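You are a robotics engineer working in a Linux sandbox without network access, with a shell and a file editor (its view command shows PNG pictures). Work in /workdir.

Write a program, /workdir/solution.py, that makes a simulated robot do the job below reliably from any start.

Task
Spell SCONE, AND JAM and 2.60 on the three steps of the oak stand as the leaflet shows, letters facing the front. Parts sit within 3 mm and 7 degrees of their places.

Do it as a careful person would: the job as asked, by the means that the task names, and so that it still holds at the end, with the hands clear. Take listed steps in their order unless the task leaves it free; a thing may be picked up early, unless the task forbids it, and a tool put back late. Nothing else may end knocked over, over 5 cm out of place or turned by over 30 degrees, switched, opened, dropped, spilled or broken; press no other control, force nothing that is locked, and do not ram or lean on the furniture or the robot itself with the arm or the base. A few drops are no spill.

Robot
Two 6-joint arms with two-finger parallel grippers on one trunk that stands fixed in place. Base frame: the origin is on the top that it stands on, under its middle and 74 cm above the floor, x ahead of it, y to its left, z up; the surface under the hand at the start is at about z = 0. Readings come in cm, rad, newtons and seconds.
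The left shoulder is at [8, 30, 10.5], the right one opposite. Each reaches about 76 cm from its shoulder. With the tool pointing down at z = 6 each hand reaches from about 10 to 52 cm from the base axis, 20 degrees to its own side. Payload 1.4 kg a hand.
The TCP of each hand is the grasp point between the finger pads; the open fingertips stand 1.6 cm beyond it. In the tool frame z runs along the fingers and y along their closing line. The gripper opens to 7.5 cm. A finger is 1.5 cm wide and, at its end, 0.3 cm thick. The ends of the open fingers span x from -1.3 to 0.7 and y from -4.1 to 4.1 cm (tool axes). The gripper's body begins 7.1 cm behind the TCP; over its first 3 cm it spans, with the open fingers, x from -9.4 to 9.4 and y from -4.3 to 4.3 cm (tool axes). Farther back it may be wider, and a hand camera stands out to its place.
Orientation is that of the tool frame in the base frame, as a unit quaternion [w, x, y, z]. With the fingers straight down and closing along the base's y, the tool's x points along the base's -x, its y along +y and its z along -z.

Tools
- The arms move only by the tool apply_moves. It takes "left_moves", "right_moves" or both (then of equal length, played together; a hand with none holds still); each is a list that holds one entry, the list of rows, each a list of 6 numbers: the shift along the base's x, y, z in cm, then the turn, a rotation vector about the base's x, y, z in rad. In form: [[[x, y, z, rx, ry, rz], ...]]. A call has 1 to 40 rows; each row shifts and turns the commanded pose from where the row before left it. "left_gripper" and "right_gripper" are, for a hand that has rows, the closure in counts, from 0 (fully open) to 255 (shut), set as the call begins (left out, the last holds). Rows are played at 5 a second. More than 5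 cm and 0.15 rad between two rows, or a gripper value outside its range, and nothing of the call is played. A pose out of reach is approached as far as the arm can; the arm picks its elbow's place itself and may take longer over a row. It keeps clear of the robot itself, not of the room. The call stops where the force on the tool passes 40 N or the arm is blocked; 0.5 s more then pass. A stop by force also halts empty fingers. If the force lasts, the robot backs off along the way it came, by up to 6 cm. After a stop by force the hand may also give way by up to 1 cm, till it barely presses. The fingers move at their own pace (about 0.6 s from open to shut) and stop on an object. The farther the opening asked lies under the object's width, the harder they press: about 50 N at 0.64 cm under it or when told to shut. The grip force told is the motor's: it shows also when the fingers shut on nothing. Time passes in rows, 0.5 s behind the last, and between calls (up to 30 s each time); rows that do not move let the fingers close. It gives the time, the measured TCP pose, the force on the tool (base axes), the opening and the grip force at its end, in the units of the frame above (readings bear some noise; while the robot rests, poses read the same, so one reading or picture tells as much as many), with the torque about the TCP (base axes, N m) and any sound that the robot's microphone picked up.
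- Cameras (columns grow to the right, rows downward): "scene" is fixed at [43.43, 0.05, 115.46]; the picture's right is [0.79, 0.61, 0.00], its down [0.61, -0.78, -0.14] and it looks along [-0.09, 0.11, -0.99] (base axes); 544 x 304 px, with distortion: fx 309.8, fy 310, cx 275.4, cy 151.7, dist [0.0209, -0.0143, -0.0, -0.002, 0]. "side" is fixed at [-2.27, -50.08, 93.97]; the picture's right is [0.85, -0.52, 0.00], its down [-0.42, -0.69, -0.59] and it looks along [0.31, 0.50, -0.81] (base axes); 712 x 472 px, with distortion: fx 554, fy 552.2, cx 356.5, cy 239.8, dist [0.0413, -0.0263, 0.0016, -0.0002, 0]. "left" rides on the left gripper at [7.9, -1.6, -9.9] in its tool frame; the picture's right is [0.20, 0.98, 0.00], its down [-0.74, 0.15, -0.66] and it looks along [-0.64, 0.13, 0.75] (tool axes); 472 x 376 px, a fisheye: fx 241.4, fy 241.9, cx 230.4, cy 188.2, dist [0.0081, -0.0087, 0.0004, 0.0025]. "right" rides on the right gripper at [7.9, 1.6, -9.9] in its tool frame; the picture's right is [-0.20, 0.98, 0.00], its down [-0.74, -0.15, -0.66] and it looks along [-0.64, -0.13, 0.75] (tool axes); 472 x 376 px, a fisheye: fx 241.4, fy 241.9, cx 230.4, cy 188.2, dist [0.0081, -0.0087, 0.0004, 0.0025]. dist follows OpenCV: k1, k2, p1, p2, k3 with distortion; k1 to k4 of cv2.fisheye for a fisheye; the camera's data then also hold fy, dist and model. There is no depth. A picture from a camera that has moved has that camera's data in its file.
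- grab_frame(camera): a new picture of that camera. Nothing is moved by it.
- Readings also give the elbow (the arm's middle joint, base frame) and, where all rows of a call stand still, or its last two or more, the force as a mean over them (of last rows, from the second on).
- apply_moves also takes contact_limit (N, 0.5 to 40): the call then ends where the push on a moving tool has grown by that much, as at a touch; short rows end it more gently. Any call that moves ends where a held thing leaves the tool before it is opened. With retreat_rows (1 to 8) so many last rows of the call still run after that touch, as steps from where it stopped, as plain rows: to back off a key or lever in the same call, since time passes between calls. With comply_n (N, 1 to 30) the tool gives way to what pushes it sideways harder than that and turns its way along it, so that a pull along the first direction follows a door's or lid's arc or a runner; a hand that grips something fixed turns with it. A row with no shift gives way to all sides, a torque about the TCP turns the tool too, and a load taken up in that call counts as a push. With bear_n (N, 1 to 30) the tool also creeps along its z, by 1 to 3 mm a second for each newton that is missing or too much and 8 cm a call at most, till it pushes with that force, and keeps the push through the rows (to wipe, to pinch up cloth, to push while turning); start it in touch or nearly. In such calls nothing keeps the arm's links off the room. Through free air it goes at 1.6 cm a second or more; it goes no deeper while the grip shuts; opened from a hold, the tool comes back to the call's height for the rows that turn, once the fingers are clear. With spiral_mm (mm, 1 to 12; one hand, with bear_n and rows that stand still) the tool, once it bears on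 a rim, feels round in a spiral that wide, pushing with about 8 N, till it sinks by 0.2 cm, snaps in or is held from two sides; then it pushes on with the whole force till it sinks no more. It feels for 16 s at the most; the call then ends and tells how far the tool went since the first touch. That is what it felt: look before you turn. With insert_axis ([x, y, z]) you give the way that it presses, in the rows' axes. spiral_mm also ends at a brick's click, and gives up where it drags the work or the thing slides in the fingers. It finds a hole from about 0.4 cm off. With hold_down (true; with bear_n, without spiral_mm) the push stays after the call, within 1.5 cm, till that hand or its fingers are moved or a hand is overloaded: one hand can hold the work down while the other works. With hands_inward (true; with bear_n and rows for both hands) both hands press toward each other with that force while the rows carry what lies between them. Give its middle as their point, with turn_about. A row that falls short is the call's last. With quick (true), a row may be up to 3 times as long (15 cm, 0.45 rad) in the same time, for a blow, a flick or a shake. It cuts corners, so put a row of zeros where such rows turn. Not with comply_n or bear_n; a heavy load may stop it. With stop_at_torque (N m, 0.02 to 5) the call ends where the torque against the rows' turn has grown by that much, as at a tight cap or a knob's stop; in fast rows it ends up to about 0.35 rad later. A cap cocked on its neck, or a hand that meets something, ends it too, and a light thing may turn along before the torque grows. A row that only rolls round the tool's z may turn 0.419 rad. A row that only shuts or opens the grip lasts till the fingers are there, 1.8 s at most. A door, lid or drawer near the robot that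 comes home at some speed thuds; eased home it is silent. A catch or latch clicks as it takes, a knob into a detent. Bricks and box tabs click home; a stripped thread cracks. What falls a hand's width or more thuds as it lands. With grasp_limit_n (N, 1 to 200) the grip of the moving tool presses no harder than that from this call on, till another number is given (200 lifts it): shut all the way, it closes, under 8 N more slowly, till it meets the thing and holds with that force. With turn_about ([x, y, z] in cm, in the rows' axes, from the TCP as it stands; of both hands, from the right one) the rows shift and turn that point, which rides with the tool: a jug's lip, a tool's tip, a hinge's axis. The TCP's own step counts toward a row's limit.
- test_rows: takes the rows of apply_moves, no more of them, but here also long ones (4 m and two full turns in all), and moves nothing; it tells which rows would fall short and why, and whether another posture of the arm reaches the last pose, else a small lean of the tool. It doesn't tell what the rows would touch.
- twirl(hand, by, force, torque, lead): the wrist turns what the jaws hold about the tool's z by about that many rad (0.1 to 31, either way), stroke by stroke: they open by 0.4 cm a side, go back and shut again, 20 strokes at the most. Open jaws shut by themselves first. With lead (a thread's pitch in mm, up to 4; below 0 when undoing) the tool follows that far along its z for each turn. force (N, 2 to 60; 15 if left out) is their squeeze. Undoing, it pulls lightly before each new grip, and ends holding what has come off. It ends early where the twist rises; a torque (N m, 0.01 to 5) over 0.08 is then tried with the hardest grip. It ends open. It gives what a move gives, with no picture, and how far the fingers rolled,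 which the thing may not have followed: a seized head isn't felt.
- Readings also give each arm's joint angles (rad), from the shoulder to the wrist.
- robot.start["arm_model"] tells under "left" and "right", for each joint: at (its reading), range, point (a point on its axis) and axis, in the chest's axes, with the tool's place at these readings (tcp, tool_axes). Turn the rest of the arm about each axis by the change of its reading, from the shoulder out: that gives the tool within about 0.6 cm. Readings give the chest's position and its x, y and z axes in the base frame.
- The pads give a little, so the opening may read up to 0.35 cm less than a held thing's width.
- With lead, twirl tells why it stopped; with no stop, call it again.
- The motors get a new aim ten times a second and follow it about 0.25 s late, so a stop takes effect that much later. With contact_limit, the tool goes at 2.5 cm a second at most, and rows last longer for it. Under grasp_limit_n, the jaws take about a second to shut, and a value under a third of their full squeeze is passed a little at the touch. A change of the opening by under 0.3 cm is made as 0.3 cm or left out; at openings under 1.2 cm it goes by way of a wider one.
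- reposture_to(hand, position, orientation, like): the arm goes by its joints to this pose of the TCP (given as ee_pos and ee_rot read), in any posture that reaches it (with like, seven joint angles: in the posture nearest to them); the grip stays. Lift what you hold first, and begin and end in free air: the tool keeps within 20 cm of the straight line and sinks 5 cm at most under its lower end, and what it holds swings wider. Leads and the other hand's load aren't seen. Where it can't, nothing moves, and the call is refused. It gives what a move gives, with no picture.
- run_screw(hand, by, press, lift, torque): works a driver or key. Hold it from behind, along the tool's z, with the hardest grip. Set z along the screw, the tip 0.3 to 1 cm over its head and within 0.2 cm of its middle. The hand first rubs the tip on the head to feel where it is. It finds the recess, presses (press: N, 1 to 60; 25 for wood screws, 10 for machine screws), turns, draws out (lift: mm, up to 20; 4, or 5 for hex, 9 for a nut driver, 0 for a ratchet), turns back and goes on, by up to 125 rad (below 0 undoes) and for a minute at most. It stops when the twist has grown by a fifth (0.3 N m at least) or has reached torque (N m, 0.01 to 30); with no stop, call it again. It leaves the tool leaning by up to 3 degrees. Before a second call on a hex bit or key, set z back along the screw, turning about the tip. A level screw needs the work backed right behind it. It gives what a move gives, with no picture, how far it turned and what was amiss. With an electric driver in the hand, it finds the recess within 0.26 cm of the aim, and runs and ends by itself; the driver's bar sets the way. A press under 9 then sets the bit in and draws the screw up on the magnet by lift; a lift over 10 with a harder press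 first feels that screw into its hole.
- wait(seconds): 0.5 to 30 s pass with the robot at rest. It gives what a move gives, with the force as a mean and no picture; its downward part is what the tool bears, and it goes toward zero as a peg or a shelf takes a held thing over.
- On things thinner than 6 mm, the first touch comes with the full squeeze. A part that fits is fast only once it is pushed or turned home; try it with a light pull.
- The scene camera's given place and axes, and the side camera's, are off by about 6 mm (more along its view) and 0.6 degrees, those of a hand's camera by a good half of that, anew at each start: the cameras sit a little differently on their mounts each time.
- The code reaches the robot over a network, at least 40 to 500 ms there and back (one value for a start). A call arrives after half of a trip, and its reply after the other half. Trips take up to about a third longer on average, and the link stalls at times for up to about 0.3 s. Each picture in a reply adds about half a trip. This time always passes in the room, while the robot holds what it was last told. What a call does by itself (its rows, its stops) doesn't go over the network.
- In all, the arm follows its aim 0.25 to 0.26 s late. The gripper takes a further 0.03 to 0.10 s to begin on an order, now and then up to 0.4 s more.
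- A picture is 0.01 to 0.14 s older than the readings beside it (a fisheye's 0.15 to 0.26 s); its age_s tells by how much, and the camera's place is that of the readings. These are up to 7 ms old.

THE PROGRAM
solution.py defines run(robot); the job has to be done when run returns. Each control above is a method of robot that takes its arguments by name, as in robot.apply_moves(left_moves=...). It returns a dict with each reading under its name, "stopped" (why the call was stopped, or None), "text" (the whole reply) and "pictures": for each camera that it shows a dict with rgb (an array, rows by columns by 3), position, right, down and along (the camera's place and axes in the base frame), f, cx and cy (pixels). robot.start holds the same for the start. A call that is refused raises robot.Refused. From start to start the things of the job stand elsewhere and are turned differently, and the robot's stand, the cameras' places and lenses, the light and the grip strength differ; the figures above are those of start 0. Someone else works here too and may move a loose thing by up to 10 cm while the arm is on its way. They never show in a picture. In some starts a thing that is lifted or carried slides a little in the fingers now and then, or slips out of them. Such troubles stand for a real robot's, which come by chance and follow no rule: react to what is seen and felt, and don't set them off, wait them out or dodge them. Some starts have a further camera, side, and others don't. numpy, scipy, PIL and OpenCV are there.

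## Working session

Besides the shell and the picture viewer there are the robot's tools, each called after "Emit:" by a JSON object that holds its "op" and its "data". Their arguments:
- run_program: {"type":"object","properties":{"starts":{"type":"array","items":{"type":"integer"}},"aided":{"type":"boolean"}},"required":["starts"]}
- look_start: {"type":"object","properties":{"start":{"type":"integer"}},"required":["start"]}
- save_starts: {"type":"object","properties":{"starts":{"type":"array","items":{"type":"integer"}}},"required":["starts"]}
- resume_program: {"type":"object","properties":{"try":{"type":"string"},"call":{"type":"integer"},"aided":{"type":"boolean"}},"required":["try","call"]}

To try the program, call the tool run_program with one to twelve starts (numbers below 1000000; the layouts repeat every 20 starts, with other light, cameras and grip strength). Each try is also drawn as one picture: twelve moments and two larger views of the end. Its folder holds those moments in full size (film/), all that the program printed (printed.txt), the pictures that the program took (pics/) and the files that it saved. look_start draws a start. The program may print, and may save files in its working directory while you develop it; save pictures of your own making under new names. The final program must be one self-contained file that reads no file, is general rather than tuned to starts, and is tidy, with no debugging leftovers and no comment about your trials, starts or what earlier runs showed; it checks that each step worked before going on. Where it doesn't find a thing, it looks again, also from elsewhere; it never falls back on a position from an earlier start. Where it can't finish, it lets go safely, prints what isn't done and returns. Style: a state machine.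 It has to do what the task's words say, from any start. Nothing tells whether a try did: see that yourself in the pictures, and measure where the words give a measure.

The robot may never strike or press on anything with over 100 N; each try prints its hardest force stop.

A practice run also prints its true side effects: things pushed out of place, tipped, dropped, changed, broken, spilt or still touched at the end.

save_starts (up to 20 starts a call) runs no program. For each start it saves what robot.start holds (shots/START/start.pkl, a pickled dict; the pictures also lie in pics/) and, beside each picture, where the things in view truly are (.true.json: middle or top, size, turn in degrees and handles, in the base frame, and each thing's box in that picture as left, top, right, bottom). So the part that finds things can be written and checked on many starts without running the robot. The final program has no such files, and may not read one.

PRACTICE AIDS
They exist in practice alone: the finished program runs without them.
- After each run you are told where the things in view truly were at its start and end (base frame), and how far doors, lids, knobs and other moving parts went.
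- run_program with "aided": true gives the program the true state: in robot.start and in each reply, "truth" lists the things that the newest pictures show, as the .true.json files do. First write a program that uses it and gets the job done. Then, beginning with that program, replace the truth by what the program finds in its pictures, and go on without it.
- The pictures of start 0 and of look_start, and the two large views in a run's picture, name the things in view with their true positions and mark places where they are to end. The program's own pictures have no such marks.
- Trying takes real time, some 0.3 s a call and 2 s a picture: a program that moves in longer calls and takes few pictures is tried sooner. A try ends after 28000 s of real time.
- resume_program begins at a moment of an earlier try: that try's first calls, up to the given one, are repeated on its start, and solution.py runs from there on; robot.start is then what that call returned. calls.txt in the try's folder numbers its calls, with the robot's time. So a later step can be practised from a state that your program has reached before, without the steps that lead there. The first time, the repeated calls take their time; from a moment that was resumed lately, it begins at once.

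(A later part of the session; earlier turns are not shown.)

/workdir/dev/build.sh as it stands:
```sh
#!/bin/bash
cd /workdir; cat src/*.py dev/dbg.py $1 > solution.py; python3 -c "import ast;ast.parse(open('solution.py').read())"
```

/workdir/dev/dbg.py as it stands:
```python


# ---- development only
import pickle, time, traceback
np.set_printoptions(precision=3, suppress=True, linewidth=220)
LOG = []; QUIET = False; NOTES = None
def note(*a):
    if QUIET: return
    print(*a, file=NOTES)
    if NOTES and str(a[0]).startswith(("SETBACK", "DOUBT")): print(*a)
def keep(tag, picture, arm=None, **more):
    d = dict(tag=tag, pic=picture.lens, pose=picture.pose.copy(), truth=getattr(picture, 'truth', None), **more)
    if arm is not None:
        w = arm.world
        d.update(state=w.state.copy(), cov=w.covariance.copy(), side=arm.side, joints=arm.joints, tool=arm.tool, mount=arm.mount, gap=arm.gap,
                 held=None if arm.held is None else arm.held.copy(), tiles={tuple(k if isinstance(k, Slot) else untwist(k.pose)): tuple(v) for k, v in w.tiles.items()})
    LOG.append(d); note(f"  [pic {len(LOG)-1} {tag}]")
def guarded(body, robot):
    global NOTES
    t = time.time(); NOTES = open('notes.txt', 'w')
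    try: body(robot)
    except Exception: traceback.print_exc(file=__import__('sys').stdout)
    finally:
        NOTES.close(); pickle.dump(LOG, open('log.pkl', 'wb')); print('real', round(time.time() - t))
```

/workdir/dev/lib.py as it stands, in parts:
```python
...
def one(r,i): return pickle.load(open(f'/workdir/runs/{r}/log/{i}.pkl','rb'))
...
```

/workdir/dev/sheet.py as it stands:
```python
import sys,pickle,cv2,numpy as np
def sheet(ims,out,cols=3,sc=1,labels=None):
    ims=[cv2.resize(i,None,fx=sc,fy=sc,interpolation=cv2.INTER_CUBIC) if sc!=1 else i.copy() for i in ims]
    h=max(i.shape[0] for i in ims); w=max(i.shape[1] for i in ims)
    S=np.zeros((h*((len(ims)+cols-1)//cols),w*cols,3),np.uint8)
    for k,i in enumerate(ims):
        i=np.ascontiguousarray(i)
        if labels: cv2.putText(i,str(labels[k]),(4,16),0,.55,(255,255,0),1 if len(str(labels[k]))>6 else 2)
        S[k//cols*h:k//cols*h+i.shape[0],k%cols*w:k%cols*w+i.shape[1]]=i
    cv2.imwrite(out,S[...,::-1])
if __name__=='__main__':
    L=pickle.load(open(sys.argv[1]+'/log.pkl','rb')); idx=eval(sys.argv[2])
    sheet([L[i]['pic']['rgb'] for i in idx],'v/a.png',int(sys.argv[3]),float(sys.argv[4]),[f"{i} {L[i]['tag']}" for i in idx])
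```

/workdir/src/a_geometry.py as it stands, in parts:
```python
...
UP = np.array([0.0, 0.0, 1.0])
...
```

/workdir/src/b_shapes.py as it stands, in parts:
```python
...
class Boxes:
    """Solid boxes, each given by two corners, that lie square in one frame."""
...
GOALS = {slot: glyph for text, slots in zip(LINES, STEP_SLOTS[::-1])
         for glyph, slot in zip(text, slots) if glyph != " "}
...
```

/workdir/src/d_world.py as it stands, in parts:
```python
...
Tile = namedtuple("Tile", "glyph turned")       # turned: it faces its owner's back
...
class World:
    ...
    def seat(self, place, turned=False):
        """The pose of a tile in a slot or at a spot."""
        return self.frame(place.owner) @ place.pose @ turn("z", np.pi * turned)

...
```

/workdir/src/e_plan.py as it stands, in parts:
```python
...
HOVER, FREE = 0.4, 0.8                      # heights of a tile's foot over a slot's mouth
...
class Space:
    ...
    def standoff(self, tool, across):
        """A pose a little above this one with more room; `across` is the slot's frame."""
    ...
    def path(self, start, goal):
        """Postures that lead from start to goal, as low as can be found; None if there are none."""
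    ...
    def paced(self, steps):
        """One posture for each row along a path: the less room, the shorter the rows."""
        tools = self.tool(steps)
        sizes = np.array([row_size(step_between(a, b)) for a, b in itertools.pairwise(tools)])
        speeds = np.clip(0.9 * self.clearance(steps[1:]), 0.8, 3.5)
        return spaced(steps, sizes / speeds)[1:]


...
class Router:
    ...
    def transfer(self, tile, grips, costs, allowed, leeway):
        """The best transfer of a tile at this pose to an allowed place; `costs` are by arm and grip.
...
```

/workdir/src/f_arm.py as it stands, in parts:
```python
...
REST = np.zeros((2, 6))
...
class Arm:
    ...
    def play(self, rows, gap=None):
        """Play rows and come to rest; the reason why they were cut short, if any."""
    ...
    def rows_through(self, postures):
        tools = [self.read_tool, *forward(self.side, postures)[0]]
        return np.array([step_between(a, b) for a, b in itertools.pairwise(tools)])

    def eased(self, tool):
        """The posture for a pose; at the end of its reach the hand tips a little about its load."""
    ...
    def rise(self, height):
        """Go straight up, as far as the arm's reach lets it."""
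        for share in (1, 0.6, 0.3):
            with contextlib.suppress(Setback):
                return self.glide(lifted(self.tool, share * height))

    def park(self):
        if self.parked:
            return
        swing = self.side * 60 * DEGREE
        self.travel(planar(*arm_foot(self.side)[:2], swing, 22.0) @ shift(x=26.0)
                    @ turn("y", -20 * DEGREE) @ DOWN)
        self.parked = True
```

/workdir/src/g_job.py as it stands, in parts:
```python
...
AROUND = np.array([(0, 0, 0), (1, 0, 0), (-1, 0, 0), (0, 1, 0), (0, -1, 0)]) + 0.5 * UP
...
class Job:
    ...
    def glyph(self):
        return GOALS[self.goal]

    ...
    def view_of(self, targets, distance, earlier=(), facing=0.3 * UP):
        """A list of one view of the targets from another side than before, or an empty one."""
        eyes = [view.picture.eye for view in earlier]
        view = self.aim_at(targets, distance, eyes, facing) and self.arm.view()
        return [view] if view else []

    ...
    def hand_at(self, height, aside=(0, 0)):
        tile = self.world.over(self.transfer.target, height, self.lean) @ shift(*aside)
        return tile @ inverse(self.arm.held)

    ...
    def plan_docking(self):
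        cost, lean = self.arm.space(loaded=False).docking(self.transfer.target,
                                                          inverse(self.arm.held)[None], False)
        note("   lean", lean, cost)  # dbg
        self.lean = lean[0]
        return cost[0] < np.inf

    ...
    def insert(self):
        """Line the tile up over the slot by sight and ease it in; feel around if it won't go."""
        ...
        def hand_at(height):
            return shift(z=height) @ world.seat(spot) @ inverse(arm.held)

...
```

```bash
cd /workdir; cat src/b_shapes.py; grep -v '^    "' src/c_wglyphs.py | cut -c1-130
```

```text
# --------------------------------------------------------------------------------------- shapes

FAR_AWAY = 200.0


class Boxes:
    """Solid boxes, each given by two corners, that lie square in one frame."""

    def __init__(self, corners, frame=np.eye(4), grow=0.0):
        corners = np.array(corners, float).reshape(-1, 2, 3)
        self.low, self.high = corners.min(1) - grow, corners.max(1) + grow
        self.into_frame = inverse(frame)

    def distance(self, points, horizon):
        """The distances of a table of points from the boxes (below zero inside), up to a horizon."""
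        points = np.float32(np.tensordot(self.into_frame[:3, :3], points, (1, 2)))
        result, least, most = np.full(points.shape[1:], horizon), points.min(2), points.max(2)
        for low, high in np.float32([self.low, self.high] - self.into_frame[:3, 3]).swapaxes(0, 1):
            near = ((most.T > low - horizon) & (least.T < high + horizon)).all(1)
            gaps = np.abs(points[:, near].T - (low + high) / 2) - (high - low) / 2
            outside = np.sqrt(np.square(np.maximum(gaps.T, 0)).sum(0))
            result[near] = np.minimum(result[near], outside + np.minimum(gaps.T.max(0), 0))
        return result

    def depth(self, eye, rays, skin=0.03):
        """After how many of its lengths each ray from the eye meets a box."""
        eye, rays = apply(self.into_frame, eye), self.into_frame[:3, :3] @ rays.T + 1e-9
        depth = np.full(rays.shape[1], FAR_AWAY)
        for low, high in zip(self.low + skin - eye, self.high - skin - eye):
            first, second = low[:, None] / rays, high[:, None] / rays
            enter, leave = np.minimum(first, second).max(0), np.maximum(first, second).min(0)
            np.minimum(depth, enter, out=depth, where=(0 < enter) & (enter < leave))
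        return depth


def distance_to(solids, points, horizon=8.0):
    """The distances of a table of points from the nearest solid or the table top."""
    return np.min([points[..., 2], *(solid.distance(points, horizon) for solid in solids)], 0)


def distance_to_rod(points, start, end):
    """The distances of each row of points from a line between two ends of its own."""
    way, points = (end - start)[..., None, :], points - start[..., None, :]
    along = (points * way).sum(-1, keepdims=True) / (way * way).sum(-1, keepdims=True)
    return np.linalg.norm(points - along.clip(0, 1) * way, axis=-1)


def in_sight(points, eye, solids):
    return np.all([solid.depth(eye, points - eye) > 1 for solid in solids], 0)


# A wire model is an array of edge samples; each holds a point, the edge's direction and, where
# it is known, the direction of the edge's darker side.

def line(start, end, spacing=0.8, dark=(0, 0, 0), trim=0.15):
    start, way = np.array(start, float), np.subtract(end, start).astype(float)
    length = np.linalg.norm(way) - 2 * trim
    count = max(1, round(length / spacing))
    along = trim + length * (np.arange(count) + 0.5) / count
    return np.array([[start + a * unit(way), unit(way), dark] for a in along])


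def box_wire(low, high, spacing=(0.8, 0.8, 0.8)):
    corners = itertools.product(*zip(low, high))
    return np.vstack([line(a, b, np.dot(spacing, np.not_equal(a, b)))
                      for a, b in itertools.combinations(corners, 2) if np.not_equal(a, b).sum() == 1])


def moved(wire, pose):
    wire = wire @ pose[:3, :3].T
    wire[:, 0] += pose[:3, 3]
    return wire


# A tile's frame lies in the middle of its foot: x along the line of text, y to its back, z up.
TILE_WIDTH, TILE_THICKNESS, TILE_HEIGHT = 3.2, 0.8, 5.6
TILE_BOX = np.array([[-TILE_WIDTH / 2, -TILE_THICKNESS / 2, 0],
                     [TILE_WIDTH / 2, TILE_THICKNESS / 2, TILE_HEIGHT]])
TILE_SIZE, TILE_MIDDLE = TILE_BOX[1] - TILE_BOX[0], shift(z=TILE_HEIGHT / 2)
TILE_WIRE = box_wire(*TILE_BOX, (0.5, 0.3, 0.5))
FINE_TILE_WIRE = box_wire(*TILE_BOX, (0.3, 0.05, 0.25))
FINE_TILE_WIRE[FINE_TILE_WIRE[:, 0, 2] == 0, 0] *= (0.92, 0.92, 1)      # its foot tapers
TILE_POINTS = np.array(list(itertools.product(*TILE_BOX.T[:2], np.linspace(0, TILE_HEIGHT, 5))))

# The frames of stand and board lie in the middle of their feet, with the same axes as a tile's.
SLOT_LENGTH, SLOT_WIDTH, SLOT_PITCH = 3.35, 0.92, 3.8
SLOT_DEPTH = {"stand": 1.4, "board": 1.17}
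STAND_HALF, STAND_BACK = 14.5, 8.3
STEPS = [(-8.3, 2.6), (-3.1, 6.4), (2.1, 10.2), (7.3, 19.6)]    # front and top; last: back board
STAND_BOXES = [[(-STAND_HALF, y, 0), (STAND_HALF, STAND_BACK, z)] for y, z in STEPS]
SIGN_BOX = [(-13.5, STEPS[3][0] - 0.1, 15.12), (13.5, STEPS[3][0], 19.15)]
STAND_ROOM = [(-19.5, -21, 0), (19.5, 21, 21)]  # where on the board the stand may be
TABLE_BOX = [(-55, -42, -1), (55, 36, 0)]       # about so, from the board
MAT = np.array([42.0, 15.0, 1.0])
RACKS = [(x, y) for x in (-29.0, 29.0) for y in (8.5, 0.0, -8.5)]
RACK_TOP = MAT[2] + SLOT_DEPTH["board"]
RACK_BOXES = [[(x - 9.5, y - 1.3, MAT[2]), (x + 9.5, y + 1.3, RACK_TOP)] for x, y in RACKS]
# The shifts by which a thing looks much the same.
REPEATS = {"board": np.diag([6.2, 8.5]), "stand": np.diag([3.8, 5.2])}
FOOT_HEIGHT = {"board": 0.0, "stand": MAT[2]}


class Slot(namedtuple("Slot", "owner x y z")):
    """The middle of a slot's floor, in its owner's frame."""

    sure = True

    @property
    def pose(self):
        return shift(self.x, self.y, self.z)


class Spot:
    """The pose of a tile that lies loose; `sure` tells that its head and face are known."""

    owner = "board"

    def __init__(self, pose, sure=True):
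        self.pose, self.sure = pose, sure


STEP_SLOTS = [[Slot("stand", k * SLOT_PITCH, y + 2.6, z - SLOT_DEPTH["stand"])
               for k in range(-3, 4)] for y, z in STEPS[:3]]
RACK_SLOTS = [Slot("board", x + k * 6.2, y, MAT[2]) for x, y in RACKS for k in (-1, 0, 1)]

# The leaflet's lines in its order, from the top step down; the tile "2" bears the point as well.
LINES = [" SCONE ", "AND JAM", "  260  "]
GOALS = {slot: glyph for text, slots in zip(LINES, STEP_SLOTS[::-1])
         for glyph, slot in zip(text, slots) if glyph != " "}


def mouth_wire(slot):
    x, y, z = slot.x, slot.y, slot.z + SLOT_DEPTH[slot.owner]
    a, b = SLOT_LENGTH / 2, SLOT_WIDTH / 2
    lines = [line((x - a, y + s * b, z), (x + a, y + s * b, z), 0.8, (0, -s, 0)) for s in (-1, 1)]
    return np.vstack(lines + [line((x + s * a, y - b, z), (x + s * a, y + b, z), 0.25, (-s, 0, 0), 0.2)
                              for s in (-1, 1)])


def stand_wire():
    lines = [mouth_wire(slot) for slot in itertools.chain(*STEP_SLOTS)]
    outline, level = [], 0.0
    for y, z in STEPS:
        outline += [(y, level), (y, z)]
        level = z
    outline += [(STAND_BACK, level), (STAND_BACK, 0.0)]
    for before, corner in zip(np.roll(outline, 1, 0), outline):
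        lines.append(line((-STAND_HALF, *corner), (STAND_HALF, *corner), 1.2))
        lines += [line((x, *before), (x, *corner)) for x in (-STAND_HALF, STAND_HALF)]
    (left, _, low), (right, y, high) = SIGN_BOX
    sign = [(left, y, low), (right, y, low), (right, y, high), (left, y, high)]
    return np.vstack(lines + [line(a, b, 1.0) for a, b in zip(np.roll(sign, 1, 0), sign)])


def board_wire():
    x, y, z = MAT
    rim = [line((2 - x, s * y, z), (x - 2, s * y, z), 1.5) for s in (-1, 1)]
    rim += [line((s * x, 2 - y, z), (s * x, y - 2, z), 1.5) for s in (-1, 1)]
    return np.vstack(rim + [box_wire(*box) for box in RACK_BOXES])


WIRES = {"stand": stand_wire(), "board": board_wire()}
MAT_BOX = [(-MAT[0], -MAT[1], 0), MAT]
SOLIDS = {"stand": STAND_BOXES, "board": [*RACK_BOXES, MAT_BOX]}

# A finger in tool axes: at each z, the x of its slanting back edge and its thickness.
FINGER = np.array([(1.55, -0.42, 0.28), (0.5, -1.38, 0.48), (-1.1, -2.54, 0.76),
                   (-2.0, -3.19, 1.12), (-3.5, -4.3, 1.75), (-4.9, -9.4, 2.34), (-6.3, -9.4, 2.34)])
FINGER_FRONT, FULL_GAP = 0.6, 7.5
PAD = np.array([0.0, 0.0, 1.1])     # the middle of the fingertips' pads


def finger_sections(spacing):
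    zs = np.arange(FINGER[0, 0], FINGER[-1, 0], -spacing)
    return zip(zs, *(np.interp(-zs, -FINGER[:, 0], FINGER[:, k]) for k in (1, 2)))


def finger_wire(gap):
    lines = []
    for s in (-1, 1):
        outer = [(FINGER_FRONT, s * (gap / 2 + t), z) for z, _, t in FINGER[:6]]
        back = [(x, s * gap / 2, z) for z, x, _ in FINGER[:5]]
        lines += [line(a, b, 0.25, (0, -s, 0), 0.05) for a, b in itertools.pairwise(outer)]
        lines += [line(a, b, 0.35, (1, 0, 0), 0.05) for a, b in itertools.pairwise(back)]
        tip = [(FINGER_FRONT, s * (gap / 2 + t), FINGER[0, 0]) for t in (-0.03, 0.12)]
        lines.append(line(*tip, 0.04, (0, 0, -1), 0.0))
    return np.vstack(lines)


def hand_boxes(gap):
    """What the hand hides from its own camera."""
    boxes = [[(back, s * gap / 2, z), (FINGER_FRONT, s * (gap / 2 + thickness), z + 0.7)]
             for z, back, thickness in list(finger_sections(0.7))[1:] for s in (-1, 1)]
    return boxes + [[(-9.4, -4.3 - gap / 3, -14.0), (0.8, 4.3 + gap / 3, -6.1)]]


def hand_points(side, gap):
    """Points on the skin of the fingers, the gripper, its motor and its camera, in tool axes."""
    points = []
    for z, back, thickness in finger_sections(0.45):
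        for s in (-1, 1):
            points += [(x, s * (gap / 2 + thickness), z)
                       for x in np.linspace(back, FINGER_FRONT, 2 + int(-back / 2.5))]
            points += [(x, s * gap / 2, z) for x in (back, FINGER_FRONT) if z > -2]
    points += [(x, y * half, z) for half, z in ((3.7, -6.3), (4.3, -7.1), (4.3, -8.6))
               for x in np.linspace(-9.4, 0.8, 5) for y in np.linspace(-1, 1, 7)]
    points += [(-4.4 + 3.3 * np.cos(a), 3.3 * np.sin(a), z)
               for z in (-10.5, -13.0) for a in np.arange(8) * np.pi / 4]
    camera = [(7.3, -10.9), (8.7, -9.5), (10.1, -10.9), (8.7, -12.3), (5.0, -11.0), (2.5, -11.3)]
    return np.array(points + [(x, y - 1.8 * side, z) for x, z in camera for y in (-1.1, 0, 1.1)])


def arm_boxes(side, joints):
    """Boxes round an arm, from its foot to its hand."""
    tool, chain = forward(side, joints)
    nodes = [arm_foot(side) * (1, 1, 0), *chain, apply(tool, (0, 0, -9)), apply(tool, (0, 0, -4))]
    return [(p - 5.5, p + 5.5) for a, b in itertools.pairwise(nodes) for p in np.linspace(a, b, 4)]


# The robot's trunk and its arms' feet, with the berth that it gives them.
ROBOT_BODY = [[(-30, -7.5, 0), (5.5, 7.5, 80)],
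              *([(1, y - 11, 0), (10.8, y + 11, 6)] for y in (-30, 30))]
# The leaflet leans somewhere in this box behind the board's left half.
LEAFLET_BOX, LEAFLET_ON_BOARD = [(-62, 0, -12), (8, 25, 42)], shift(y=16.0) @ turn("x", -25 * DEGREE)


# --------------------------------------------------------------------------------------- glyphs

TILE_SET = "AACDEJMNNORST02456"
GLYPHS = "".join(dict.fromkeys(TILE_SET))
FACE = np.array([[(x, -TILE_THICKNESS / 2, z) for x in np.linspace(-1.4, 1.4, 17)]
                 for z in np.linspace(5.2, 1.7, 19)])
# The tiles' typeface: for each glyph, how much ink (0 to 7) there is at the points of FACE.
TYPEFACE = np.frombuffer(zlib.decompress(base64.b64decode("""
eNrNWMmW4yAMtDb4/z8ebYBEJ+np13MYH+KkgrEpVFLJz/P6IML2G2QIVADHHG0IzTmoXTHn5HqFAXUS0inaJDQHjzKJTiEk
k6Hc1ABZ14BNodMO1CE2Clh/DAUJ9IgpBhOPyQh+2BQIaJMEQP4fcl6DyCL6DUlPituhZNg/ekrADlhfXxMIxMyFRNBnGOM8
uq1e/MEWwMaFLmBRZKsHJ+UCxjVCH6QDbRMuYKxLOqCTYruEY2cgKPQH24CSzEi5GCfN9kDX5zsVrLKMIU76k8Qrj+icP8n8
Od6EoB1QHt0PoRqCzIVT29vY0ANwwA2AbwEcm7d/BeiDTQ9lCLEIaSRPMnpSCzJmRqViJL5a3lxh8HG4wyD1E4WPBaGG4QH0
FnaXBtwjvkbM8y3QdAB2lyH4HrCtox22TyPrI5DhZGefwyJkHUqqiV82RZQR0zh0WTp1R8ufhBwsdn5VAPg/APJiRG4lZNZZ
QEaJZeUKmIwNWDLFFoSRLzUKT8RppkwCI/yCxU9CxsyCi2G9ReQJPa/KIUsUrZTIBkzpEawbsGtwlEsM8NMGNGGdmsMWg2TL
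KcAUtgISGTZqh/5dAKNDBZJlSs/s5WYlQ6saloEiOzq9DjBEPfG6qaVEv2tlQ4ta1uqiHCKwpUf0sqIf8eVdFEY51hF754f4
EuTI1p5I71qELTegQzqgeeoCfG0tW+iKC2BsjQoI+mW1nMgF+HbtKmaADQlAgyaydgKwANupE5QKJIMZgxSnGoihZ/hckaFa
Gs+FWO2H7+aRlzy7Esajc4QW1kRvAP0W4G+BdkmUaFdueq2syGl7nPHtgzwZWkERLrUXWzn5i4qsF6j0C73uacbgmn+YdooJ
8lwVxeXI/jwASGVdt5nKHBYrUq1Tug0qeVBVV62kTae7VUcoY8UMgWu8XBMuJ0v0k1JGp9qFDebg7Gt8rqiDp9TgTdyHigxW
gUq5BU9DxSjjdI97EnukFrmM4kPHCEUChVNOocX1Mt9CN9IMe5jnjZiOLIw2ZWqIFyv7OWj7wme7mrVTYR2XL8woRO6uxll8
E4ZvhIzM3dVYupmzuBpl2H629Y6dgA7w3AD8EoAfACcdTqwB48Cq1v5xgOTFFbILsmnbGayFeLcnbyyNZVC6erFRWrzstJqQ
scnUlf2U2rAB+CHADcB7BL6eA0u6SDkHiZ6DON1i7062MZQ7CnF76071WwpROxy+m9liWW2jzStw0bWOL/EQKa7IB0X6Wr01
uI0w1l1J1bYBNLr2saZK8AkGl1t4Z+q5w9b+QNQOd9a2RD1cYG6kPfIwROyA9euu4DxCzCcSET5U5KenQhPUGHK9VOjNxrgA
mhcwrv7GMvrV8AjWDsa2AesI64g8N66qP71nmnPVuWhES9Y2/ZElT4uoI0FzNItCY97uYuZm4GlYxIfh8dZkLyB4vWOI03tf
COwNzdlOylxIJez82SvAWBtrBXpWQ2MEob/aaWWekpLSimtfTrOkVHesJcfq4p4W3NFUFT2EkEeVum6Vc5TpMRo809E6vHhm
gxesMosw1eyYwdhW9KWgtFzo/rXlQu8DpNZbNGJ728XnmtAonnt6dKhdrU7J3n4drfPMNwClrLmnm9C6vWIN4i4lH/hzlBYv
OinKt2wQ3topTFMDqfYhp422dzeSLd5600X56gb+AOC8KnA=
""")), np.uint8).reshape(len(GLYPHS), -1)


def pattern(ink):
    return unit(ink - ink.mean(-1, keepdims=True))


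def glyph_scores(picture, pose, solids):
    probes = apply(pose, FACE[::3, ::4].reshape(-1, 3))
    pixels = picture.pixels(probes)
    facing = unit(picture.eye - probes.mean(0)) @ -pose[:3, 1]
    if facing < 0.25 or not (picture.shows(pixels) & in_sight(probes, picture.eye, solids)).all():
        return None
    offsets = np.array(list(itertools.product(np.linspace(-0.15, 0.15, 5), [0], (-0.2, 0, 0.2))))
    faces = picture.pixels(apply(pose, FACE.reshape(-1, 3) + offsets[:, None]))
    return (pattern(-picture.sample(faces).mean(2)) @ pattern(TYPEFACE.astype(float)).T).max(0)
```

```bash
cd /workdir; cat src/e_plan.py; python3 - <<'E'
import pickle,sys
sys.path.insert(0,'dev')
from lib import *
d=one('020_start64',23); print([t for t in d['truth'] if 'tile' in t['name']][:2])
E
```

```text
# ------------------------------------------------------------------------------------- planning

# A grip is the tool's pose in the frame of the tile that it holds.

def slot_grips():
    """The grips by the faces of a standing tile's head, and what speaks against each."""
    grips, costs = [], []
    for flip, tilt, depth in itertools.product((0, np.pi), range(-20, 46, 5), (1.0, 1.7)):
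        grips.append(shift(z=TILE_HEIGHT - depth) @ turn("z", flip) @ turn("y", -tilt * DEGREE)
                     @ DOWN @ shift(*-PAD))
        costs.append((tilt - 5) ** 2 / 900 + 0.4 * (depth < 1.5))
    return np.array(grips), np.array(costs)


def loose_grips():
    """Grips from all round by a tile's faces, long edges or ends, and what speaks against each."""
    families = [(np.eye(4), itertools.product((-0.6, 0.6), [0], (-1.6, 0, 1.6))),
                (turn("z", np.pi / 2), [(0, 0, z) for z in (-1.8, 0, 1.8)]),
                (turn("x", np.pi / 2), [(x, 0, 0) for x in (-0.9, 0, 0.9)])]
    tips = np.array([(FINGER_FRONT, 0, FINGER[0, 0]), (FINGER[0, 1], 0, FINGER[0, 0])]) - PAD
    grips, costs = [], []
    for closing, anchors in families:
        for anchor, flip, angle in itertools.product(anchors, (0, np.pi), range(0, 360, 10)):
            pads = closing @ turn("y", angle * DEGREE) @ turn("z", flip)
            through = np.copysign(1, pads[1, 2]) * (abs(pads[1, 1]) < 0.5)
            spare = TILE_THICKNESS / 2 - 0.15 - (through * apply(pads, tips)[:, 1]).max()
            grips.append(TILE_MIDDLE @ shift(*anchor) @ shift(y=through * spare) @ pads @ shift(*-PAD))
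            costs.append(0.3 * np.linalg.norm(anchor))
    return np.array(grips), np.array(costs)


def upright(pose):
    return pose[2, 2] > 0.9


def width_in(grips):
    return np.abs(grips[..., :3, 1]) @ TILE_SIZE


def by_faces(grips):
    return width_in(grips) < 2 * TILE_THICKNESS


SLOT_GRIPS = slot_grips()
ALL_GRIPS = tuple(map(np.concatenate, zip(SLOT_GRIPS, loose_grips())))
TAKING_GAP, LEAVING_GAP = 2.3, 1.35
LOOSE_PLAY = 1.0                            # how much wider than a loose tile the fingers open
HOVER, FREE = 0.4, 0.8                      # heights of a tile's foot over a slot's mouth
PATH_MARGIN = 1.8
CLEAR_VIEW = np.array([-0.3, 0.0, 1.0])     # the way a hand's camera looks past the fingertips

# A slot leaves a tile some play, the more the less deep it is in: leaning keeps the fingers off
# the stand's back board.
TAKING_LEANS = np.array([0, 2.5, -2.5]) * DEGREE
LEAVING_LEANS = np.array([0, 2.5, -2.5, 5, -5]) * DEGREE


# Loose tiles are put down at these places on the bare table, in front of the board or beside it.
OPEN_PLACES = [(-47.5, -6), (-15, -20), (15, -20), (47.5, -6)]
WOBBLES = shift(*PAD) @ turn("y", np.radians([-1.5, 1.5])) @ shift(*-PAD)


def let_go_height(lean):
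    return -0.8 if abs(lean) > 3 * DEGREE else -1.05


def lifted(tools, height):
    """The tool (or tools) moved as nearly upward as the plane between its fingers allows."""
    tools = np.array(tools)
    tools[..., :3, 3] += height * unit(UP - tools[..., 2:3, 1] * tools[..., :3, 1])
    return tools


def off_tile(tile, grip):
    """The tool's pose with its open fingers just above the tile that it is to take or has left."""
    tool = tile @ grip
    heights = (apply(tile, TILE_POINTS) - apply(tool, PAD)) @ (lifted(tool, 1) - tool)[:3, 3]
    return lifted(tool, heights.max() + 0.9)


def tipped(side, tool, pivot, angle):
    """The tool tipped about a point, its fingers away from the arm's foot: this spares the wrist."""
    axis = unit(np.cross(apply(tool, -WRIST_TO_TCP) - arm_foot(side), (0, 0, 1)))
    return shift(*pivot) @ twist([*angle * axis, 0, 0, 0]) @ shift(*-pivot) @ tool


def cramp(room):
    """What it costs to work with a joint so near its stop."""
    return np.where(room < 0.04, np.inf, (np.maximum(0.16 - room, 0) / 0.1) ** 2)


class Space:
    """The room that one arm has. Postures are joint angles as its motors read them."""

    def __init__(self, world, side, gap=0.0, held=None, without=None, other_arm=None):
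        self.world, self.side, self.error, self.gap = world, side, world.joint_error(side), gap
        load = np.zeros((0, 3)) if held is None else apply(held, TILE_POINTS)
        self.skin = np.vstack([hand_points(side, 0.0), load])
        self.opening = np.vstack([hand_points(side, 1.0), load]) - self.skin
        self.solids = world.obstacles(without)
        if other_arm is not None:
            self.solids.append(Boxes(arm_boxes(-side, other_arm)))

    def posture(self, tool):
        return backward(self.side, tool) - self.error

    def tool(self, posture):
        return forward(self.side, posture + self.error)[0]

    def clearance(self, postures, gaps=None, horizon=4.0):
        """For each posture, the least distance of arm, hand and load from anything else."""
        tool, chain = forward(self.side, postures + self.error)
        shoulder, elbow, wrist, last, motor = chain
        stretches = [(0.6 * shoulder + 0.4 * elbow, elbow, 6), (elbow, wrist, 8), (wrist, last, 3),
                     (motor, motor, 1), (last, apply(tool, [(-4.4, 0, -12)])[:, 0], 3)]
        links = np.concatenate([np.linspace(*stretch, axis=1) for stretch in stretches], 1)
        radii = np.where(np.arange(links.shape[1]) < 6, 5.0, 3.4)
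        gaps = self.gap if gaps is None else gaps
        skin, foot = apply(tool, self.skin + np.multiply.outer(gaps, self.opening)), arm_foot(self.side)
        return np.hstack([distance_to(self.solids, skin, horizon),
                          distance_to(self.solids, links, horizon + 5.0) - radii,
                          distance_to_rod(skin[:, ::3], foot * (1, 1, 0), foot + 3 * UP) - 7.6,
                          distance_to_rod(skin[:, ::3], shoulder, elbow) - 5.4]).min(1)

    def judge(self, tools, gaps=None, horizon=4.0):
        """Joint room and clearance at a table of tool poses."""
        shape = tools.shape[:-2]
        postures = self.posture(tools.reshape(-1, 4, 4))
        gaps = np.broadcast_to(self.gap if gaps is None else gaps, shape).ravel()
        room, clearance = joint_room(postures), np.full(len(postures), -9.0)
        if (room > 0).any():
            clearance[room > 0] = self.clearance(postures[room > 0], gaps[room > 0], horizon)
        return room.reshape(shape), clearance.reshape(shape)

    def docking(self, stop, grips, taking):
        """What it costs to work at a slot with each grip (inf: can't be done), and the best lean."""
        leans, gap, least = (TAKING_LEANS, TAKING_GAP, 0.3) if taking else (LEAVING_LEANS, LEAVING_GAP, 0)
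        tiles = np.array([[self.world.over(stop, height, lean)
                           for height in (let_go_height(lean), FREE)] for lean in leans])
        room, clearance = (v.min(2) for v in self.judge(tiles @ grips[:, None, None], gap, 1.0))
        cost = cramp(room) + 2 * np.abs(leans) + 3 * np.maximum(least + 0.7 - clearance, 0) ** 2
        cost[clearance < least] = np.inf
        return cost.min(1), leans[cost.argmin(1)]

    def costs(self, stop, grips, taking):
        """What it costs to take or leave a tile at a stop with each grip."""
        costs, tools = np.full(len(grips), np.inf), self.world.seat(*stop) @ grips
        fit = tools[:, 2, 2] < -0.55
        if isinstance(stop.place, Slot):
            fit &= by_faces(grips) & (apply(grips, [PAD])[:, 0, 2] > 3.2)
            if fit.any():
                costs[fit] = self.docking(stop, grips[fit], taking)[0]
            return costs
        fit &= by_faces(grips) | taking | (not upright(stop.place.pose))
        fit &= joint_room(self.posture(tools)) > 0.04
        if fit.any():
            tools = tools[fit, None]
            room, clearance = self.judge(np.hstack([tools @ WOBBLES, lifted(tools, 0.7), lifted(tools, 2.5)]),
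                                         width_in(grips[fit, None]) + LOOSE_PLAY, 1.0)
            cost = cramp(room.min(1)) + 1 + tools[:, 0, 2, 2] + 5 * np.mean((0.8 - clearance).clip(0) ** 2, 1)
            costs[fit] = np.where(clearance.min(1) < 0.08, np.inf, cost)
        return costs

    def standoff(self, tool, across):
        """A pose a little above this one with more room; `across` is the slot's frame."""
        options = list(itertools.product((0, -1.5, 1.5), (0, -1.8, 1.8), (2.2, 1.0), (0, 0.1, 0.2)))
        tools = np.array([shift(*across[:3, :3] @ way) @ tipped(self.side, tool, tool[:3, 3], tilt)
                          for *way, tilt in options])
        room, clearance = self.judge(tools)
        effort = np.abs(options) @ (0.1, 0.1, 0, 2)
        merit = np.minimum(clearance, PATH_MARGIN + 0.3) + 25 * np.minimum(room, 0.08) - effort
        return tools[merit.argmax()]

    def viewpoint(self, arm, targets, distance, earlier, facing):
        """The merit and the pose of the tool that best shows its camera the targets.

        It looks against the direction `facing`, and from another side than the earlier eyes.
        """
        middle, count = targets.mean(0), 700
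        swing = np.arctan2(*(middle - arm_foot(self.side))[1::-1])
        tools = (turn("z", swing) @ turn("y", RANDOM.uniform(-1.1, 0.2, count))
                 @ turn("x", RANDOM.uniform(-0.8, 0.8, count))
                 @ turn("z", RANDOM.uniform(-1.9, 1.9, count)) @ DOWN)
        rays = unit(tools[:, :3, :3] @ CLEAR_VIEW)
        eyes = middle - rays * distance * RANDOM.uniform(0.9, 1.3, (count, 1))
        tools[:, :3, 3] = eyes - (tools @ arm.mount)[:, :3, 3]
        room, clearance = self.judge(tools)
        free = (room > 0.08) & (clearance > 2.5) & (tools[:, 2, 3] > middle[2] + 6.5)
        if not free.any():
            return -np.inf, None
        tools, eyes, rays, solids = tools[free], eyes[free], rays[free], self.world.solids()
        seen = [(in_sight(targets, eye, solids) & (unit(targets - eye) @ ray > 0.8)).mean()
                for eye, ray in zip(eyes, rays)]
        novelty = np.min([np.full(len(rays), 0.7), *(
            np.linalg.norm(rays - unit(middle - eye), axis=1) for eye in earlier)], 0)
        merit = (1.5 * np.array(seen) + novelty - rays @ facing
                 - span(self.posture(tools), arm.joints) / 200)
        return merit.max(), tools[merit.argmax()]

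    def path(self, start, goal):
        """Postures that lead from start to goal, as low as can be found; None if there are none."""
        ends = np.array([start, goal])
        at_ends, ceiling = self.clearance(ends) - 0.25, self.tool(ends)[:, 2, 3].max() + 2.5
        widening = 0.2      # how fast the room has to grow on leaving a tight end

        def blocked(steps):
            needed = (at_ends + widening * span(steps[:, None], ends)).min(1).clip(max=PATH_MARGIN)
            return (self.clearance(steps) < needed) | (self.tool(steps)[:, 2, 3] > ceiling)

        def grow(tree, target):
            branch = min(tree, key=lambda nodes: span(nodes[-1], target))
            steps = filled([branch[-1], target])
            bad = blocked(steps)
            tree.append(branch + [steps[max(bad.argmax() - 2, 0)] if bad.any() else target])
            return tree[-1]

        trees, target = ([[start]], [[goal]]), start
        for attempt in range(900):
            one, other = trees[::-1] if attempt % 2 else trees
            first = grow(one, target)
            second = grow(other, first[-1])
            if second[-1] is first[-1]:
                nodes = first + second[-2::-1]
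                steps = filled(nodes[::-1] if attempt % 2 else nodes)
                note("   path", attempt)  # dbg
                return straightened(steps, blocked) if attempt else steps
            if attempt > 150:
                ceiling, widening = min(ceiling + 0.1, 40.0), widening * 0.996
            target = self.stray(start, goal, ceiling)
        return None

    def stray(self, start, goal, ceiling):
        """A random posture near the way between two others."""
        share, reach = RANDOM.uniform(-0.2, 1.2, 2).clip(0, 1), RANDOM.uniform(0.2, 1)
        between = start + np.repeat(share, (5, 1)) * (goal - start)
        tool = self.tool(between + 0.25 * reach * RANDOM.normal(size=6))
        tool[:2, 3] += 10 * reach * RANDOM.normal(size=2)
        tool[2, 3] = RANDOM.uniform(min(tool[2, 3], ceiling - 3), ceiling)
        return self.posture(tool).clip(JOINT_MIN + 0.06, JOINT_MAX - 0.06)

    def paced(self, steps):
        """One posture for each row along a path: the less room, the shorter the rows."""
        tools = self.tool(steps)
        sizes = np.array([row_size(step_between(a, b)) for a, b in itertools.pairwise(tools)])
        speeds = np.clip(0.9 * self.clearance(steps[1:]), 0.8, 3.5)
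        return spaced(steps, sizes / speeds)[1:]


def spaced(steps, lengths):
    """Postures along a path, about one unit of the given lengths apart."""
    marks = np.r_[0, np.cumsum(lengths + 1e-9)]
    ticks = np.linspace(0, marks[-1], 2 + int(marks[-1]))
    return np.stack([np.interp(ticks, marks, joint) for joint in np.transpose(steps)], 1)


def filled(nodes):
    nodes = np.array(nodes)
    return spaced(nodes, span(nodes[1:], nodes[:-1]) / 1.2)


def straightened(steps, blocked):
    """Shorten a path by straightening some of the joints' courses over random stretches."""
    for _ in range(90):
        i, j = sorted(RANDOM.integers(-2, len(steps) + 2, size=2).clip(0, len(steps) - 1))
        straight = np.linspace(steps[i], steps[j], j - i + 1)
        trial = np.where(RANDOM.random(6) < RANDOM.uniform(0.3, 1.3), straight, steps[i:j + 1])
        if span(trial, steps[i:j + 1]).max() > 0.3 and not blocked(trial).any():
            steps = filled([*steps[:i], *trial, *steps[j + 1:]])
    return steps


Transfer = namedtuple("Transfer", "cost side grip source target")


class Router:
    """Finds the arms, grips and stopovers by which a tile gets to its goal."""

    STOPOVER_COST = 5.0

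    def __init__(self, world, goal, source, barred):
        self.goal, self.source, self.barred = Stop(goal, False), source, barred
        vacated = source.place if source else None
        self.spaces = [Space(world, side, without=vacated) for side in SIDES]
        free = [slot for slot in itertools.chain(RACK_SLOTS, *STEP_SLOTS)
                if (slot not in world.tiles or slot == vacated) and GOALS.get(slot) != GOALS[goal]]
        self.slots = [Stop(slot, turned) for slot in free for turned in (False, True)]
        above = apply(world.frame("board"), [(x, y, 5.0) for x, y in OPEN_PLACES])
        self.open_places = np.array(OPEN_PLACES)[distance_to(self.spaces[0].solids, above[None])[0] > 4.2]

    def spots(self, orientations):
        """The stops at the open places for a tile in these orientations, turned every way round."""
        return [Stop(Spot(resting(turn("z", yaw) @ orientation, x, y, 0.0) @ inverse(TILE_MIDDLE)), False)
                for x, y in self.open_places for yaw in np.arange(12) * np.pi / 6
                for orientation in orientations]

    def costs(self, stops, grips, taking):
        """A table of stops by arms by grips; where a step has failed, it costs more."""
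        return np.array([[space.costs(stop, grips, taking) + 4.0 * self.barred.count((space.side, stop))
                          for space in self.spaces] for stop in stops])

    def onward(self, stopovers, grips, grip_costs):
        """What it costs to get the tile from the goal itself and from each stopover to the goal."""
        stops = [self.goal, *stopovers]
        take, leave = (self.costs(stops, grips, taking) for taking in (True, False))
        take[[isinstance(stop.place, Slot) for stop in stops], :, len(SLOT_GRIPS[0]):] = np.inf
        onward = np.r_[0, np.full(len(stopovers), np.inf)]
        for _ in range(4):
            best = (leave + onward[:, None, None]).min(0)
            onward[1:] = (take + best + grip_costs).min((1, 2))[1:] + self.STOPOVER_COST
        return onward

    def transfer(self, tile, grips, costs, allowed, leeway):
        """The best transfer of a tile at this pose to an allowed place; `costs` are by arm and grip.

        With a leeway of 0 it goes to the goal, with 1 it may stop over in a spare slot, with 2 at
        a spot as well. With 3 it goes to a spot just as it leans, and is left to fall over there.
        """
        usable = np.isfinite(costs).any(0)
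        grips, costs = grips[usable], costs[:, usable]
        if not usable.any():
            return Transfer(np.inf, None, None, self.source, None)
        if leeway < 3:
            stopovers = [[], self.slots, self.slots + self.spots(RESTING)][leeway]
            targets = [self.goal, *stopovers]
            onward = self.onward(stopovers, *(ALL_GRIPS if leeway == 2 else SLOT_GRIPS))
            onward[[stop == self.source or not allowed(stop.place) for stop in targets]] = np.inf
        else:
            targets = [self.goal, *self.spots([tile])]
            onward = np.r_[np.inf, np.zeros(len(targets) - 1)]
        total = costs + self.costs(targets, grips, False) + onward[:, None, None]
        target, arm, grip = np.unravel_index(total.argmin(), total.shape)
        return Transfer(total.min(), SIDES[arm], grips[grip], self.source, targets[target])

    def from_source(self, leeway):
        """The best transfer of the tile; after failures, chance brings other grips into play."""
        place = self.source.place
        grips, grip_costs = ALL_GRIPS if isinstance(place, Spot) else SLOT_GRIPS
        costs = (self.costs([self.source], grips, True)[0] + grip_costs
                 + 0.5 * len(self.barred) * RANDOM.random(len(grips)))
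        return self.transfer(place.pose, grips, costs,
                             lambda target: place.sure or not upright(target.pose), leeway)

    def from_hand(self, arm, allowed, leeway):
        costs = np.where(np.equal(SIDES, arm.side), 0, np.inf)[:, None]
        return self.transfer(arm.tool @ arm.held, inverse(arm.held)[None], costs, allowed, leeway)


def best_transfer(options):
    """The best of the transfers that `options` gives, with as little leeway as will do."""
    for leeway, enough in enumerate(np.array([1, 3, np.inf, np.inf]) * Router.STOPOVER_COST):
        best = min(options(leeway), key=lambda transfer: transfer.cost)
        if best.cost < enough:
            return best
    return None
[{'name': 'letter a tile', 'centre': [45.0, 39.8, 3.8], 'size': [3.2, 0.9, 5.6], 'yaw': -91.0, 'tilt': 0, 'foot_top_z': [1.0, 6.6]}, {'name': 'letter a tile', 'centre': [44.9, 33.6, 3.8], 'size': [3.2, 0.9, 5.6], 'yaw': -91.0, 'tilt': 0, 'foot_top_z': [1.0, 6.6]}]
```

```bash
cd /workdir; cat > dev/x_data.py <<'E'


NAMES = {"0": "figure nought tile", "2": "figure two tile", "6": "figure six tile"}
EPISODES = []

class DataJob(Job):
    def true_tile(self):
        name = NAMES.get(self.glyph, f"letter {self.glyph.lower()} tile")
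        for k in range(2):
            for camera in (self.arm.name, "scene"):
                found = [t for t in self.robot.grab_frame(camera=camera)["truth"] if t["name"] == name]
                if found: return found[0]
            self.arm.park()

    def episode(self, kind):
        t = self.true_tile()
        if t and t["centre"][2] > 0:
            place = np.array(t["centre"]) + RNG.normal(size=3) * 0.4
            self.world.hazards.append(Boxes([place - (3, 3, 3), place + (3, 3, 3.5)]))
            views, first = [], len(LOG)
            for _ in range(6):
                if len(views) < 4: views += self.view_of(place + AROUND, 18, views)
            EPISODES.append(dict(kind=kind, glyph=self.glyph, true=t, place=place, pics=[i for i in range(first, len(LOG)) if any(LOG[i]["pic"] is v.picture.lens for v in views)]))
            pickle.dump(EPISODES, open("episodes.pkl", "wb"))
            if kind == "drop" and t["centre"][2] > 4.5:
                for slot in list(GOALS):
                    if np.linalg.norm(self.world.seat(slot)[:3, 3] + 2 * UP - place) < 7 and slot != self.goal: del GOALS[slot]
        self.clue = None

    def carry(self):
        arm = self.arm
        if RNG.random() < 0.2: return super().carry()
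        self.plan_docking()
        space = arm.space(); steps = space.path(arm.joints, arm.eased(space.standoff(self.hand_at(FREE), self.world.seat(*self.transfer.target))))
        rows = arm.rows_through(space.paced(steps)); k = int(1 + (len(rows) - 2) * RNG.random() ** 1.3)
        if not arm.play(rows[:k]): arm.play(rows[k:k + 2], gap=1.6)
        arm.play(REST, gap=2.3); arm.held = None
        arm.rise(3.5)
        self.episode("drop")
        del GOALS[self.goal]
        return self.choose

    def release(self):
        super().release()
        place = self.transfer.target.place
        self.world.tiles.pop(place, None)
        self.episode("slot")
        self.world.hazards = self.world.hazards[:-1]
        self.world.tiles[place] = Tile(self.glyph, self.transfer.target.turned)
        del GOALS[self.goal]
        return self.choose

    def search(self):
        self.clue = None
        del GOALS[self.goal]
        return self.choose

    def inspect(self):
        return None


def run(robot):
    global RNG, MOST_SETBACKS
    RNG = np.random.default_rng(int(abs(robot.start["left_ee_pos"][0]) * 1000 + robot.start["pictures"]["left"]["f"] * 100))
    items = [(s, g) for s, g in GOALS.items() if g not in "AN"]
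    GOALS.clear(); GOALS.update(items[k] for k in RNG.permutation(len(items))[:8])
    MOST_SETBACKS = 4
    guarded(lambda r: DataJob(r).run(), robot)
    print(len(EPISODES), "episodes")
E
dev/build.sh dev/x_data.py
```

```text
(no output)
```

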